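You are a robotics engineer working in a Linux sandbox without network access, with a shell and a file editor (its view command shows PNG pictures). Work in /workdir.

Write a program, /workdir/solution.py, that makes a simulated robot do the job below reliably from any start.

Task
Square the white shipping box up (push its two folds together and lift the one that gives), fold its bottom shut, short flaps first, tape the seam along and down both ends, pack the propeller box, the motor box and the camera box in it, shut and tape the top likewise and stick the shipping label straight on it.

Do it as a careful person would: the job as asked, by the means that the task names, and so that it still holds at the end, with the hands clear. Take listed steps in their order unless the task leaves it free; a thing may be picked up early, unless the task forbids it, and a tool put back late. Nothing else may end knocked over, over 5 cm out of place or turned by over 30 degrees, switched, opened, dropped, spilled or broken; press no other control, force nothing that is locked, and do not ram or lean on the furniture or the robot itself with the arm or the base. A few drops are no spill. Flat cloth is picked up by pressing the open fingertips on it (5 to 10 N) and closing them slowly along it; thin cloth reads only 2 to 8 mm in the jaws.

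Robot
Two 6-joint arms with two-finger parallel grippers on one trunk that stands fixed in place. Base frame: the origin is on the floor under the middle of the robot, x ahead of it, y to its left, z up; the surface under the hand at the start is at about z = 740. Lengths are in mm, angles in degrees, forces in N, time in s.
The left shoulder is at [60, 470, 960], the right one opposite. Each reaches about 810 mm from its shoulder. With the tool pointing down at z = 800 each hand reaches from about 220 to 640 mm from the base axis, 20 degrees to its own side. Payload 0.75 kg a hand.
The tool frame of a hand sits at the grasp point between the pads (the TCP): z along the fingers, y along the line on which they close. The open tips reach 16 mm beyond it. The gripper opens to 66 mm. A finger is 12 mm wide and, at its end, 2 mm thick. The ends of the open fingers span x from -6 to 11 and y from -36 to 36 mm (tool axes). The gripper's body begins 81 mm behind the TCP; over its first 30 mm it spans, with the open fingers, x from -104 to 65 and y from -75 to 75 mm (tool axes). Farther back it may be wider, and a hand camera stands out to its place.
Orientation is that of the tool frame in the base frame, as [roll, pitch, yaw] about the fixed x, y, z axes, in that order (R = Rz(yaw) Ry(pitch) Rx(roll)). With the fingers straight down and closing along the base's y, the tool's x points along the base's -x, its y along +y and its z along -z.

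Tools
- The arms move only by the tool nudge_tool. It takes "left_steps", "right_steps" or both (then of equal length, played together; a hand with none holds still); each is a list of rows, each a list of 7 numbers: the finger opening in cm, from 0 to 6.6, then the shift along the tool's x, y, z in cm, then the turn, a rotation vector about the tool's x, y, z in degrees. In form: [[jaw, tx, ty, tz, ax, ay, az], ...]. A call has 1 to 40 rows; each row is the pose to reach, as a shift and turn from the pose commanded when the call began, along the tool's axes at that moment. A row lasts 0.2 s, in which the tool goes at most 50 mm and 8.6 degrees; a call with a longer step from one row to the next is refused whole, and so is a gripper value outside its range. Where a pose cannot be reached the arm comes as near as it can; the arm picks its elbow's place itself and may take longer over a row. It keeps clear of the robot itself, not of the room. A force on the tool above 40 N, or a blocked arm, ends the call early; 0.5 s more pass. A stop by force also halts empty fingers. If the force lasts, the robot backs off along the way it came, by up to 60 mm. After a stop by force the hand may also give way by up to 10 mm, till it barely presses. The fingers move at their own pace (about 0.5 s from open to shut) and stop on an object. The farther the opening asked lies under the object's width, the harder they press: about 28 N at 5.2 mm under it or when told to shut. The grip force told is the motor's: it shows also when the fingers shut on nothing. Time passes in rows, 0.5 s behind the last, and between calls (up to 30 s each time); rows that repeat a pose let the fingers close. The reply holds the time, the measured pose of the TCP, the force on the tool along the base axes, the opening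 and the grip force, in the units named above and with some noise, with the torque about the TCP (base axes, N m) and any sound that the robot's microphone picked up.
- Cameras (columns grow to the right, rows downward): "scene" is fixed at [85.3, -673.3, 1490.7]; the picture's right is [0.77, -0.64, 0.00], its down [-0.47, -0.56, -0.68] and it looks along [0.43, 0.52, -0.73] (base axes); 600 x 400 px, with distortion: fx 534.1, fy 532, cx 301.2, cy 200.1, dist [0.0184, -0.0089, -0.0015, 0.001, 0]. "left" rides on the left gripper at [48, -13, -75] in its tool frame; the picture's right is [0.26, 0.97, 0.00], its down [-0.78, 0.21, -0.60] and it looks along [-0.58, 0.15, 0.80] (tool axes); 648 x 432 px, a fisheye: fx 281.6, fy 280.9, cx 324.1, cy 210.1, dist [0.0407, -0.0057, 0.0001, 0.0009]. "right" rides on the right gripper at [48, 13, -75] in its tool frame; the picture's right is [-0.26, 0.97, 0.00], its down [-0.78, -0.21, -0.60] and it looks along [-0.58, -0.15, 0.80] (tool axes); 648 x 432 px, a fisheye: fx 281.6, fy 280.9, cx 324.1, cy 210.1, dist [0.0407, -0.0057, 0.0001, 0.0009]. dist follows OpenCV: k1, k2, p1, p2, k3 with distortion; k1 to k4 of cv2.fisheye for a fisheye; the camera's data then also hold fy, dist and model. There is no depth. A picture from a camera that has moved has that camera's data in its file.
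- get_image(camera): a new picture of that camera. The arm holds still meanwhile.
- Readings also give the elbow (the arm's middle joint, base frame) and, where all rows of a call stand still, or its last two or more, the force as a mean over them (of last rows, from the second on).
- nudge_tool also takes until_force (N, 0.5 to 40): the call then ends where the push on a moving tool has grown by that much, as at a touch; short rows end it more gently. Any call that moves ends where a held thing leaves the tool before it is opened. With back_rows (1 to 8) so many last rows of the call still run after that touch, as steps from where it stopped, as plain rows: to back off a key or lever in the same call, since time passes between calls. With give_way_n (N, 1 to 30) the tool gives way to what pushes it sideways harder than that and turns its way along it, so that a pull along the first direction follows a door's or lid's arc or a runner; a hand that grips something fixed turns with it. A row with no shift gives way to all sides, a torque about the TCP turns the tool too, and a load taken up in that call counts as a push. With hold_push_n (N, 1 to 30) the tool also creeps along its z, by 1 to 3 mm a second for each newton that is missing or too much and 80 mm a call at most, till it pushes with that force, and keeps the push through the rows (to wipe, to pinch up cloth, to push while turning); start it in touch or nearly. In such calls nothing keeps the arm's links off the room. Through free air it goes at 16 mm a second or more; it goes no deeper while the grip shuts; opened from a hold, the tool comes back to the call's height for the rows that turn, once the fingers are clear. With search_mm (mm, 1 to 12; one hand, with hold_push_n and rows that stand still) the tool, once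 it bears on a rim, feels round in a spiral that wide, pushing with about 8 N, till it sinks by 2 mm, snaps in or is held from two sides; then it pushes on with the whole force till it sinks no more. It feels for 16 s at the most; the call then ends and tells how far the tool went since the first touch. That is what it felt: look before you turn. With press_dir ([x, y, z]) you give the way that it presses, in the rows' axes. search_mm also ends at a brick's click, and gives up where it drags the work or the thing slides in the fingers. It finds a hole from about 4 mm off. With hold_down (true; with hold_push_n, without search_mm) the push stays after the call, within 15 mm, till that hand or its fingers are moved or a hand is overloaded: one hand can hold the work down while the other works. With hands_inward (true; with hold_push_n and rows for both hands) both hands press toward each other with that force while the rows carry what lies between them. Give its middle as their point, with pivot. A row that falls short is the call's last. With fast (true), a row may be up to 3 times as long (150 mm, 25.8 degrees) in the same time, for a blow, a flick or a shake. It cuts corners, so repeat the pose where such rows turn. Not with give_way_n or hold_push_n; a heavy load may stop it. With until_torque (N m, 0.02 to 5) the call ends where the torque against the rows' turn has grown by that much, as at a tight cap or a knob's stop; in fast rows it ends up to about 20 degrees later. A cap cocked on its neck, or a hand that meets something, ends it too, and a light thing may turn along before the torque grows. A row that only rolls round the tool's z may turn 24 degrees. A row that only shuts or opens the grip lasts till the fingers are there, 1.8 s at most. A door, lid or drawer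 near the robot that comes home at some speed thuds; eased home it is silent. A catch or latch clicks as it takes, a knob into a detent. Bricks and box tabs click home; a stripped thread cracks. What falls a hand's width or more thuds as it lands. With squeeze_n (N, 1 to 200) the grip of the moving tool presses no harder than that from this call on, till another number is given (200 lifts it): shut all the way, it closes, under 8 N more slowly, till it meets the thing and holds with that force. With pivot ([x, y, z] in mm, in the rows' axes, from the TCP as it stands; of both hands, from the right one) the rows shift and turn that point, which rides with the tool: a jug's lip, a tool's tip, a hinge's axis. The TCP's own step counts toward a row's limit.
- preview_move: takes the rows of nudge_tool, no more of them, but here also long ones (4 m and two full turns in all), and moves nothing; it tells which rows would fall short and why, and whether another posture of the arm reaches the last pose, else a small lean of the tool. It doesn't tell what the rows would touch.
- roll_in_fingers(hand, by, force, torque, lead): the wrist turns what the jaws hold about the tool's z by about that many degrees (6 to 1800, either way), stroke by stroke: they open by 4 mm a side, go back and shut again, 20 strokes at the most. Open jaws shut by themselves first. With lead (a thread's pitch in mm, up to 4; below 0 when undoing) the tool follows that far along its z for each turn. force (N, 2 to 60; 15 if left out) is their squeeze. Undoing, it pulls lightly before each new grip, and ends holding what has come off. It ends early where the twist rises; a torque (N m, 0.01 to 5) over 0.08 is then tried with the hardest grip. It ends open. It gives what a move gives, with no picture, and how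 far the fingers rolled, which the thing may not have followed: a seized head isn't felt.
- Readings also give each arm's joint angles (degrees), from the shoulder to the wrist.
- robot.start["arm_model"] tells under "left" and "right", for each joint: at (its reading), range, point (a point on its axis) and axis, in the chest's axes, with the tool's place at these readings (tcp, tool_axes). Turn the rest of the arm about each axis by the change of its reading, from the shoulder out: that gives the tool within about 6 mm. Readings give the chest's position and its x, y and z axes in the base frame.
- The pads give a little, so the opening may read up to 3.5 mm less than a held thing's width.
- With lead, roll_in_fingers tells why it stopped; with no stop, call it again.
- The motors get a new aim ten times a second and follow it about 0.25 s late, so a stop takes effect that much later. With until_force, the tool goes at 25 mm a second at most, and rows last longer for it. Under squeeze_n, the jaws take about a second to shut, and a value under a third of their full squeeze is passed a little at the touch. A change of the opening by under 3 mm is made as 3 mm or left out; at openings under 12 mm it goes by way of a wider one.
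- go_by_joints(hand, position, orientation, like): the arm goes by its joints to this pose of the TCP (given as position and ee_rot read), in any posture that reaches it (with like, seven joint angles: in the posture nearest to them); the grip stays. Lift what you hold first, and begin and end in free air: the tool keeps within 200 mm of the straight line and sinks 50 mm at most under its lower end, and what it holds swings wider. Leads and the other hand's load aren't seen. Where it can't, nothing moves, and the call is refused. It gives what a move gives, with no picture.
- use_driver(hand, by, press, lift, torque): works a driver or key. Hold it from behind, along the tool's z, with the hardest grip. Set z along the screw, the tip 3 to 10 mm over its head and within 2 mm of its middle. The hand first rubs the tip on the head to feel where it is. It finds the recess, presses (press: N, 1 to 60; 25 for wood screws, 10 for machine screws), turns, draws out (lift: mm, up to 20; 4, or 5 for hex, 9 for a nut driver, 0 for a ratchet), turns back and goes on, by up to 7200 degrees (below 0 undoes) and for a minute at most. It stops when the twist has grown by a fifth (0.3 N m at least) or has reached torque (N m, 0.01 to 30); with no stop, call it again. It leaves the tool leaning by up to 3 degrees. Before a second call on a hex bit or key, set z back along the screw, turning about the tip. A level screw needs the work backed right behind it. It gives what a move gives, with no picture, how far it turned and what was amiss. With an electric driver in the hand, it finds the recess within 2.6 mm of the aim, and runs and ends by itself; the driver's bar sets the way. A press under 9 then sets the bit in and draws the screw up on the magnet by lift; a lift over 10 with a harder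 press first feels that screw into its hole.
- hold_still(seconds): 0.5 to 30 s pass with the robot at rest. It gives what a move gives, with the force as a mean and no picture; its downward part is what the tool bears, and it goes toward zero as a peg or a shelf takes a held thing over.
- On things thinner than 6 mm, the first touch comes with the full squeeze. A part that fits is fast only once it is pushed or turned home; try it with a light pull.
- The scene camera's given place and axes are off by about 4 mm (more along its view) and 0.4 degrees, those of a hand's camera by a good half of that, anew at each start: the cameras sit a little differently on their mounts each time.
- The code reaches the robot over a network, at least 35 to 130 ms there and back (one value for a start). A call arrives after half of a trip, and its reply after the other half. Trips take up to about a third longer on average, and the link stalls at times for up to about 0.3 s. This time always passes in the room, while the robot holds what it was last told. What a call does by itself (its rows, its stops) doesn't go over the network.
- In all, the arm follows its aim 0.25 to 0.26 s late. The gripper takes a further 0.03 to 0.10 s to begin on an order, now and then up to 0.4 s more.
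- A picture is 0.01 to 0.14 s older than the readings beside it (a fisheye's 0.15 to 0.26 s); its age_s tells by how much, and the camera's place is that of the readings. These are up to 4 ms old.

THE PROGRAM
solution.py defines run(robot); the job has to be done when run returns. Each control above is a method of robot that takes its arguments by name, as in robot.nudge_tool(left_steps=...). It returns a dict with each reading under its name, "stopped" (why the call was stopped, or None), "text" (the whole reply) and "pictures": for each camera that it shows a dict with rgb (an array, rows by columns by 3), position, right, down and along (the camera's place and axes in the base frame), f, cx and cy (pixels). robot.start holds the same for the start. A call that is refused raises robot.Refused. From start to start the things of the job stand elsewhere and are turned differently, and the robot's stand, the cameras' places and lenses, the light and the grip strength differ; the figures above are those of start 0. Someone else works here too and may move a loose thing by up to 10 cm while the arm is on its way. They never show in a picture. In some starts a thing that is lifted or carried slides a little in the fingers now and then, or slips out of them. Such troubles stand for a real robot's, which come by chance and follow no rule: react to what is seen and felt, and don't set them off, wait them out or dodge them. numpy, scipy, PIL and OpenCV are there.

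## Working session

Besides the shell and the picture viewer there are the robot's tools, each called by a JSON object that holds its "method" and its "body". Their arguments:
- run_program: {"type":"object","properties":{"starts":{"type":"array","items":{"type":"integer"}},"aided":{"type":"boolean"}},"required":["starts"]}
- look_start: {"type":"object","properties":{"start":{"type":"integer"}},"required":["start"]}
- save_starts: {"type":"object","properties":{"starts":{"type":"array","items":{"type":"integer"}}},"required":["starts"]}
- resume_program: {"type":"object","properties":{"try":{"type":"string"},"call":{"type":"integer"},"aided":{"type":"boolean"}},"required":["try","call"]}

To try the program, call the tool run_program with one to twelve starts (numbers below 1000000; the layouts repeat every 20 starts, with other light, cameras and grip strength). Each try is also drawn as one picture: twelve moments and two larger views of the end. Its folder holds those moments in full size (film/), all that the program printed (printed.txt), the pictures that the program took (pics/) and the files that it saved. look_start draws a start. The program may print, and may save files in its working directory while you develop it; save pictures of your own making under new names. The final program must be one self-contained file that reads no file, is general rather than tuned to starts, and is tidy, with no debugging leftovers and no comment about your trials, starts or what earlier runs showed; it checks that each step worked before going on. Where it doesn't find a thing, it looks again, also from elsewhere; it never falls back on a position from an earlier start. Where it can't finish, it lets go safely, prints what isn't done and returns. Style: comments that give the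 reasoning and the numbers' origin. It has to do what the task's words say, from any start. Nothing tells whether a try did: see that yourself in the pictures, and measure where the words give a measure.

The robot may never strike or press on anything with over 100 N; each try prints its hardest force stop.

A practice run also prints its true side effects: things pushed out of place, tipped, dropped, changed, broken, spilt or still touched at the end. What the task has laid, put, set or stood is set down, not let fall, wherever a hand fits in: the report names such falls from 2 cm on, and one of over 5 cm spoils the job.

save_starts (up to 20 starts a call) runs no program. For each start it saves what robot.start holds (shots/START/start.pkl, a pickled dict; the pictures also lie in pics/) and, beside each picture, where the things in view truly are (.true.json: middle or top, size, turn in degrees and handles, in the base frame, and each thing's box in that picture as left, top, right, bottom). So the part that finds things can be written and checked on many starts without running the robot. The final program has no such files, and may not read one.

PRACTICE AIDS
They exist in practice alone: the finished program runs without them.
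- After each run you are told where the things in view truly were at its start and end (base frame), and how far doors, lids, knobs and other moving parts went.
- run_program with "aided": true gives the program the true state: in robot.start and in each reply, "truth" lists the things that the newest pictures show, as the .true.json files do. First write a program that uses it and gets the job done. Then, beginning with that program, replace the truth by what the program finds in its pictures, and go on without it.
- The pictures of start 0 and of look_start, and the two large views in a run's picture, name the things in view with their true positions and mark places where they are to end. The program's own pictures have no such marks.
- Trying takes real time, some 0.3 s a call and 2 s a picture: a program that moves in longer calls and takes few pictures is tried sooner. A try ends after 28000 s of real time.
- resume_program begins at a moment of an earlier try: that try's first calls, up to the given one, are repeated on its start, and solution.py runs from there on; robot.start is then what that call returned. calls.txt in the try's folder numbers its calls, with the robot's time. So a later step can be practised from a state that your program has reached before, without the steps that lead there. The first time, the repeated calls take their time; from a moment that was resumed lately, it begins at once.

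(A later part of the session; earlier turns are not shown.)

```bash
cd /workdir && cat final/1geo.py final/3plan.py
```

```text
"""Squares up the flat shipping box, shuts and tapes its bottom, packs it, shuts and tapes its top and labels it.

Lengths are in mm, angles in degrees, forces in N. Poses are 4 x 4 matrices in the base frame.
"""
import collections
import contextlib
import copy
import functools
import itertools

import cv2
import numpy as np
from scipy.spatial.transform import Rotation

X, Y, Z = np.eye(3)
HANDS = ("left", "right")
TABLE = 740.0


class Hindered(Exception):
    """A motion could not be made as planned. The step looks again and has another try."""


class NoRoom(Hindered):
    """No way was found that has room enough."""


class Moved(Hindered):
    """A thing was not in its place when the hands arrived. They have not touched it."""


class GiveUp(Exception):
    """A step cannot be done."""


class Unknown:
    """Numbers that the pictures have to tell, with what is expected of them beforehand and how surely."""

    def __init__(self, spread, value=0.0):
        self.spread = np.array(spread, float)
        self.expect(value)

    def expect(self, value):
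        self.value = np.zeros(len(self.spread)) + value
        self.expected = self.value.copy()


# ---------------------------------------------------------------------------------------------------------------
# Geometry


def vec(*v):
    return np.array(v, float)


def unit(v):
    v = np.asarray(v, float)
    return v / np.linalg.norm(v)


def sin(deg):
    return np.sin(np.radians(deg))


def cos(deg):
    return np.cos(np.radians(deg))


def rx(deg):
    c, s = cos(deg), sin(deg)
    return np.array([[1, 0, 0], [0, c, -s], [0, s, c]])


def ry(deg):
    c, s = cos(deg), sin(deg)
    return np.array([[c, 0, s], [0, 1, 0], [-s, 0, c]])


def rz(deg):
    c, s = cos(deg), sin(deg)
    return np.array([[c, -s, 0], [s, c, 0], [0, 0, 1]])


def rotv(v):
    """Rotation matrix of a rotation vector."""
    return cv2.Rodrigues(np.radians(np.asarray(v, float)))[0]


def logr(R):
    return Rotation.from_matrix(R).as_rotvec(degrees=True)


def pose(p=(0, 0, 0), R=None):
    T = np.eye(4)
    T[:3, 3] = p
    if R is not None:
        T[:3, :3] = R
    return T


def nudged(v):
    """The pose of a shift and a rotation vector."""
    return pose(v[:3], rotv(v[3:6]))


def shifted(T, d):
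    return pose(T[:3, 3] + np.asarray(d, float), T[:3, :3])


def inv(T):
    return pose(-T[:3, :3].T @ T[:3, 3], T[:3, :3].T)


def apply(T, points):
    return np.asarray(points, float) @ T[:3, :3].T + T[:3, 3]


def axes_zx(z, x):
    """Axes with that z and with x as near to `x` as can be."""
    z = unit(z)
    x = unit(np.asarray(x, float) - z * np.dot(x, z))
    return np.array([x, [z[1] * x[2] - z[2] * x[1], z[2] * x[0] - z[0] * x[2], z[0] * x[1] - z[1] * x[0]], z]).T


def blend(A, B, s):
    return pose(A[:3, 3] + s * (B[:3, 3] - A[:3, 3]), A[:3, :3] @ rotv(s * logr(A[:3, :3].T @ B[:3, :3])))


def gap(A, B):
    """Distance and angle between two poses."""
    cosine = (np.sum(A[:3, :3] * B[:3, :3]) - 1) / 2
    return np.linalg.norm(A[:3, 3] - B[:3, 3]), np.degrees(np.arccos(np.clip(cosine, -1, 1)))


def wrap(angle, period=360.0):
    return (angle + period / 2) % period - period / 2


def heading(v):
    return np.degrees(np.arctan2(v[1], v[0]))


def lean(azimuth, angle):
    """The direction that points down, swung by `angle` toward `azimuth`."""
    return rz(azimuth) @ vec(sin(angle), 0, -cos(angle))


def tip_at(point, z, x, across=3.5):
    """Tool pose with the fingers' end at `point`. That end spans x from -2 to 9; `across` picks the place on it."""
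    R = axes_zx(z, x)
    return pose(np.asarray(point, float) - R @ [across, 0, 16], R)


# ---------------------------------------------------------------------------------------------------------------
# The arms

# Link lengths as they follow from robot.start["arm_model"]; the left arm is the right one's mirror.
SHOULDER = {"left": vec(60, 470, 960), "right": vec(60, -470, 960)}
MIRROR = {"left": vec(-1, 1, 1, -1, 1, -1), "right": np.ones(6)}
UPPER, FORE, HAND = vec(59.55, 0, 300), 300.0, 199.7
# The joints' ranges less a reserve for sag, friction and zero errors; elbow and wrist stay clear of being straight.
Q_MIN, Q_MAX = vec(-120, -95, 22, -168, 8, -168), vec(120, 68, 168, 168, 121, 168)


def other(hand):
    return HANDS[hand == "left"]


def chain(hand, q):
    """Tool pose, and a point on and the direction of each joint's axis."""
    R1 = rz(q[0])
    R2 = R1 @ ry(q[1])
    R3 = R2 @ ry(q[2])
    R4 = R3 @ rz(q[3])
    R6 = R4 @ ry(q[4]) @ rz(q[5])
    s = SHOULDER[hand]
    e = s + R2 @ UPPER
    w = e + R3[:, 2] * FORE
    return (pose(w + R6[:, 2] * HAND, R6), np.array([s, s, e, w, w, w]),
            np.array([Z, R1[:, 1], R1[:, 1], R3[:, 2], R4[:, 1], R6[:, 2]]))


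def fk(hand, q):
    return chain(hand, q)[0]


def ik(hand, T, flipped=False):
    """Elbow-up joint angles for a tool pose. The wrist bends one way only, so no path crosses its singularity."""
    w = T[:3, 3] - T[:3, 2] * HAND - SHOULDER[hand]
    q1 = np.degrees(np.arctan2(w[1], w[0]))
    d, a = np.linalg.norm(w), np.linalg.norm(UPPER)
    bend = np.arccos(np.clip((d * d - a * a - FORE ** 2) / (2 * a * FORE), -1, 1))
    lean = np.arctan2(np.hypot(w[0], w[1]), w[2]) - np.arctan2(FORE * np.sin(bend), a + FORE * np.cos(bend))
    off = np.arctan2(UPPER[0], UPPER[2])
    q2, q3 = np.degrees(lean - off), np.degrees(bend + off)
    W = (rz(q1) @ ry(q2 + q3)).T @ T[:3, :3]
    sign = -1 if flipped else 1
    q4 = np.degrees(np.arctan2(sign * W[1, 2], sign * W[0, 2]))
    q5 = sign * np.degrees(np.arccos(np.clip(W[2, 2], -1, 1)))
    V = (rz(q4) @ ry(q5)).T @ W
    return vec(q1, q2, q3, q4, q5, np.degrees(np.arctan2(V[1, 0], V[0, 0])))


# ---------------------------------------------------------------------------------------------------------------
# Keeping clear. Things are blocks, the arms and what they hold are balls (x, y, z, radius).


def block(centre, size, R=None):
    return pose(centre, R), np.asarray(size, float) / 2


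def moved(T, balls):
    return np.column_stack([apply(T, balls[:, :3]), balls[:, 3]])


def fill(blocks):
    """Balls that fill the blocks."""
    balls = []
    for T, half in blocks:
        r = half.min()
        spots = [np.linspace(r - h, h - r, int(np.ceil((h - r) / max(r, 19))) + 1) for h in half]
        balls += [[*apply(T, p), 1.15 * r] for p in itertools.product(*spots)]
    return np.array(balls)


class Space:
    def __init__(self, blocks):
        back = np.array([inv(T)[:3] for T, _ in blocks])
        self.axes, self.origins = back[:, :, :3].reshape(-1, 3), back[:, :, 3].reshape(-1, 1)
        self.halves = np.array([half for _, half in blocks]).reshape(-1, 1)

    def gap(self, balls):
        """Least distance of the balls from the blocks; below zero where they overlap."""
        out = (np.abs(self.axes @ balls[:, :3].T + self.origins) - self.halves).reshape(-1, 3, len(balls))
        distance = np.sqrt((np.maximum(out, 0) ** 2).sum(axis=1)) + np.minimum(out.max(axis=1), 0)
        return (distance - balls[:, 3]).min()


# The robot's plate, which overhangs the table, and the mast on it; and the feet of the arms.
BODY = Space([block([-115, 0, 783], [600, 1400, 100]), block([-260, 0, 1300], [150, 200, 1000])])
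FEET = Space([block(SHOULDER[h] - 50 * Z, [150, 150, 200]) for h in HANDS])
# In tool axes: the jaws' rail, their motor, the camera, the counterweight on the other side, the wrist; one finger.
HAND_BALLS = np.array([(0, y, -89, 24) for y in range(-56, 57, 28)] + [
    (-13, 0, -122, 35), (55, 13, -82, 18), (55, -13, -82, 18), (-50, 0, -120, 25), (-97, -22, -118, 30),
    (-97, 22, -118, 30), (-5, 0, -165, 38), (0, 0, -205, 38)], float)
FINGER_BALLS = np.array([(3, 2, 11, 5), (2, 5, -2, 9), (1, 9, -22, 16), (0, 13, -48, 25)], float)
LINK_RADIUS, LINK_BALLS, REACH = 36.0, 11, 603.0


def arm_balls(hand, q, opening, load=None):
    """Balls on upper arm and forearm, then on the hand's body, then on the fingers and on the load (in tool axes)."""
    T, points, _ = chain(hand, q)
    along = np.linspace(0, 1, 7)[:, None]
    links = np.vstack([points[1] + along[2:] * (points[2] - points[1]), points[2] + along[1:] * (points[3] - points[2])])
    finger = FINGER_BALLS + [0, opening / 2, 0, 0]
    local = np.vstack([HAND_BALLS, finger, finger * [1, -1, 1, 1]] + ([] if load is None else [load]))
    return np.vstack([np.column_stack([links, np.full(LINK_BALLS, LINK_RADIUS)]), moved(T, local)])


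def true_balls(arm, q, opening, load=None):
    return moved(arm.foot(), arm_balls(arm.hand, q + arm.errors.value[:6], opening, load))


def apart(ours, theirs):
    return (np.linalg.norm(ours[:, None, :3] - theirs[:, :3], axis=2) - ours[:, 3:] - theirs[:, 3]).min()


def body_gap(arm, q, opening, balls):
    """The robot keeps clear of its body by its readings, so that has to hold both as read and in truth."""
    true = min(BODY.gap(balls), FEET.gap(balls[LINK_BALLS:]))
    return min(true, BODY.gap(arm_balls(arm.hand, q, opening))) if true < 50 else true


class Cramped(Exception):
    """A rehearsed action has too little room."""


class Rehearsal:
    """Takes the same orders as the real bot but moves nothing: it finds the least room (mm) that an action would have."""

    def __init__(self, arms, space, need):
        self.arms, self.space, self.need, self.room = arms, space, need, np.inf
        self.jaw, self.load = {h: OPEN for h in HANDS}, {h: None for h in HANDS}
        self.at, self.q, self.balls, self.swept = {}, {}, {}, []

    def limit(self, room):
        self.room = min(self.room, room)
        if self.room <= self.need:
            raise Cramped

    def travel(self, **poses):
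        for h, T in poses.items():
            arm = self.arms[h]
            q = arm.joints_at(T)
            stretch = REACH - np.linalg.norm(T[:3, 3] - HAND * T[:3, 2] - SHOULDER[h])
            # A degree of a joint's range counts as 3 mm; the elbow's lower end is taken care of by the stretch.
            # A nearly straight wrist is to be avoided, but it still works.
            self.limit(min(stretch, 3 * (Q_MAX - q).min(), 3 * np.delete(q - Q_MIN, [2, 4]).min(), np.interp(q[4], [0, 8, 108], [-7, 0, 300])))
            balls = true_balls(arm, q, self.jaw[h], self.load[h])
            body = balls[:LINK_BALLS + len(HAND_BALLS)]
            # The balls stand out beyond the parts by some 5 mm, and fingers and load may well touch the table.
            self.limit(5 + min(self.space.gap(balls), body_gap(arm, q, self.jaw[h], balls), (body[:, 2] - body[:, 3]).min() - TABLE + 10))
            self.at[h], self.q[h], self.balls[h] = T, q, balls
            self.swept.append(balls)
        if len(self.balls) == 2:
            self.limit(10 + apart(*self.balls.values()))

    def arrive(self, thing, **poses):
        self.travel(**poses)

    def check(self, thing, cameras, earlier):
        pass

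    def pose(self, hand):
        return self.at[hand]

    def move(self, step=None, turn=None, push=None, squeeze=None, wait=None, **poses):
        paths = as_lists(poses)
        if self.at.keys() >= paths.keys():
            paths = subdivide(self.at, paths, 50, 25)
        count = len(next(iter(paths.values())))
        for k in range(count):
            now, before = {h: path[k] for h, path in paths.items()}, dict(self.q)
            if k == count - 1 or any(h not in self.at or max(np.array(gap(self.at[h], T)) / [25, 15]) > 1 for h, T in now.items()):
                self.travel(**now)
                # A wrist that whirls round passes its singularity or the end of its range.
                self.limit(min(90 - np.abs(self.q[h] - before.get(h, self.q[h])).max() for h in now))

    def jaws(self, **openings):
        self.jaw.update(openings)

    grip = jaws

    def hold(self, hand, thing, grasp):
        grasp = inv(thing.in_hand) if thing.holder else grasp
        self.load[hand] = moved(inv(grasp), thing.own_balls)
        return grasp

    bear = hold

    def release(self, hand):
        self.load[hand] = None

    def sweep(self, balls):
        """Takes in the room that the moving box needs. Flat, it passes under the robot's plate."""
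        self.limit(min(self.space.gap(balls), BODY.gap(np.vstack([balls[balls[:, 2] > TABLE + 25], [500, 0, 0, 0]]))))
        self.swept.append(balls + [0, 0, 0, 8])

    def settle(self, *hands, tolerance=None):
        pass

    def listen(self):
        pass

    def heard(self, sound):
        return sound == "rip"


class Mover(Bot):
    """Adds free travel that keeps clear of the things, of the robot's body and of the other arm."""

    def __init__(self, robot):
        super().__init__(robot)
        self.things, self.fixed = [], []
        self.chance = np.random.default_rng(0)

    def space(self, without=(), also=()):
        things = [thing for thing in self.things if thing not in without and not thing.holder]
        return Space(self.fixed + [b for thing in [*things, *also] for b in thing.blocks()])

    def pose(self, hand):
        return self.arms[hand].pose

    def load(self, hand):
        held = self.arms[hand].held
        return moved(held.in_hand, held.own_balls) if held else None

    def balls(self, hand):
        arm = self.arms[hand]
        return true_balls(arm, arm.q, arm.opening, self.load(hand))

    def bear(self, hand, thing, grasp):
        arm = self.arms[hand]
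        if arm.opening < thing.width - 8:
            raise Hindered(f"the {thing.name} is not in the fingers")
        if not thing.holder:
            thing.taken_by(arm, inv(grasp))

    def release(self, hand):
        self.arms[hand].held.set_free()

    def sweep(self, balls):
        """Only a rehearsal needs to know."""

    def rehearse(self, space, need, action, *arguments):
        """Rehearses an action, and breaks off where it has no more room than `need`."""
        rehearsal = Rehearsal(self.arms, space, need)
        try:
            action(rehearsal, *arguments)
        except Cramped:
            pass
        return rehearsal

    def route(self, hand, goal, margin=22.0):
        """Waypoints in joint space. Near its ends a route need be no clearer than the ends are; in a strait the margin shrinks."""
        arm, space, load = self.arms[hand], self.space(), self.load(hand)
        start, opening, theirs = arm.q, arm.opening, self.balls(other(hand))
        weights = vec(1, 1, 0.8, 0.35, 0.4, 0.25)

        def length(dq):
            return np.abs(dq * weights).sum(axis=-1)

        def lever(q):
            """With this lever (mm) the load's weight would turn it between the pads."""
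            if not arm.held:
                return 0
            return abs(np.cross(apply(arm.held.in_hand, arm.held.middle) - [3.5, 0, 6], fk(hand, q)[2, :3])[1])

        # The weakest grip just bears the tape gun on a lever of 45 mm; what turns there also creeps out of the fingers.
        longest = max(32, lever(start), lever(goal)) + 1

        def gaps(q):
            balls = true_balls(arm, q, opening, load)
            return vec(space.gap(balls), (balls[:, 2] - balls[:, 3]).min() - TABLE, body_gap(arm, q, opening, balls),
                       apart(balls, theirs) - 12, 99 * (lever(q) < longest))

        ends = [(q, gaps(q) - 1.5) for q in (start, goal)]

        def free(a, b):
            n = int(length(b - a) / 2) + 1
            for k in sorted(range(1, n + 1), key=lambda k: k * 0.618 % 1):
                q = a + (b - a) * k / n
                if (gaps(q) < np.minimum(margin, np.min([there + 1.2 * length(q - end) for end, there in ends], axis=0))).any():
                    return False
            return True

        def link(a, b):
            """A free way from a to b, or None. If it can, a load goes straight: swung high, it would fall far should it slip."""
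            line = [ik(hand, blend(fk(hand, a), fk(hand, b), s)) for s in np.linspace(0, 1, int(length(b - a) / 15) + 2)[1:-1]]
            line = [a, *line, b]
            smooth = all((Q_MIN < q).all() and (q < Q_MAX).all() for q in line[1:-1]) and np.abs(np.diff(line, axis=0)).max() < 60
            return next((way for way in [line] * bool(arm.held and smooth) + [[a, b]] if all(map(free, way, way[1:]))), None)

        path = link(start, goal)
        if path:
            return path
        # Two trees grow toward each other from both ends (RRT-Connect); then the path is cut short.
        low = np.maximum(np.minimum(start, goal) - vec(30, 45, 45, 40, 40, 25), Q_MIN)
        high = np.minimum(np.maximum(start, goal) + vec(30, 15, 45, 40, 40, 25), Q_MAX)
        trees = [[[start]], [[goal]]]
        for count in range(1500):
            grow, meet = trees[count % 2], trees[1 - count % 2]
            sample = self.chance.uniform(low, high)
            near = grow[length(np.array([branch[-1] for branch in grow]) - sample).argmin()]
            new = near[-1] + min(1, self.chance.uniform(3, 40) / length(near[-1] - sample)) * (sample - near[-1])
            if not free(near[-1], new):
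                continue
            grow.append(near + [new])
            mate = meet[length(np.array([branch[-1] for branch in meet]) - new).argmin()]
            if free(new, mate[-1]):
                path = (grow[-1] + mate[::-1])[::-1 if count % 2 else 1]
                for _ in range(60 if arm.held else 30):
                    i, j = sorted(self.chance.choice(len(path) - 1, 2, replace=False))
                    cut = link(*(path[k] + self.chance.uniform() * (path[k + 1] - path[k]) for k in (i, j)))
                    path = path[:i + 1] + cut + path[j + 1:] if cut else path
                return path
        if margin > 10:
            return self.route(hand, goal, margin - 7)
        raise Hindered(f"no free way for the {hand} arm")

    def travel(self, **poses):
        """Takes the hands to these poses, first the one that the other would not stand in the way of.

        Jaws that are to close do so beforehand, those that are to open afterwards.
        """
        openings = {h: self.arms[h].jaw for h in poses}
        self.grip(**{h: min(opening, self.arms[h].jaw_sent) for h, opening in openings.items()})
        goals = {h: self.arms[h].joints_at(T) for h, T in poses.items()}
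        order = sorted(poses, key=lambda h: -apart(true_balls(self.arms[h], goals[h], OPEN, self.load(h)), self.balls(other(h))))
        for h in order:
            arm, path = self.arms[h], self.route(h, goals[h])
            fine = [a + (b - a) * s for a, b in zip(path, path[1:]) for s in np.linspace(0, 1, int(2 * np.abs(b - a).max()) + 2)[1:]]
            step, turn = (25, 5) if arm.held else (40, 7.5)
            rows = [arm.q]
            for q, after in zip(fine, fine[1:]):
                far, turned = gap(fk(h, rows[-1]), fk(h, after))
                if far > step or turned > turn or np.abs(after - rows[-1]).max() > 9:
                    rows.append(q)
            arm.trim = np.zeros(6)
            self.follow({h: rows[1:] + [goals[h]]})
        self.grip(**openings)
```

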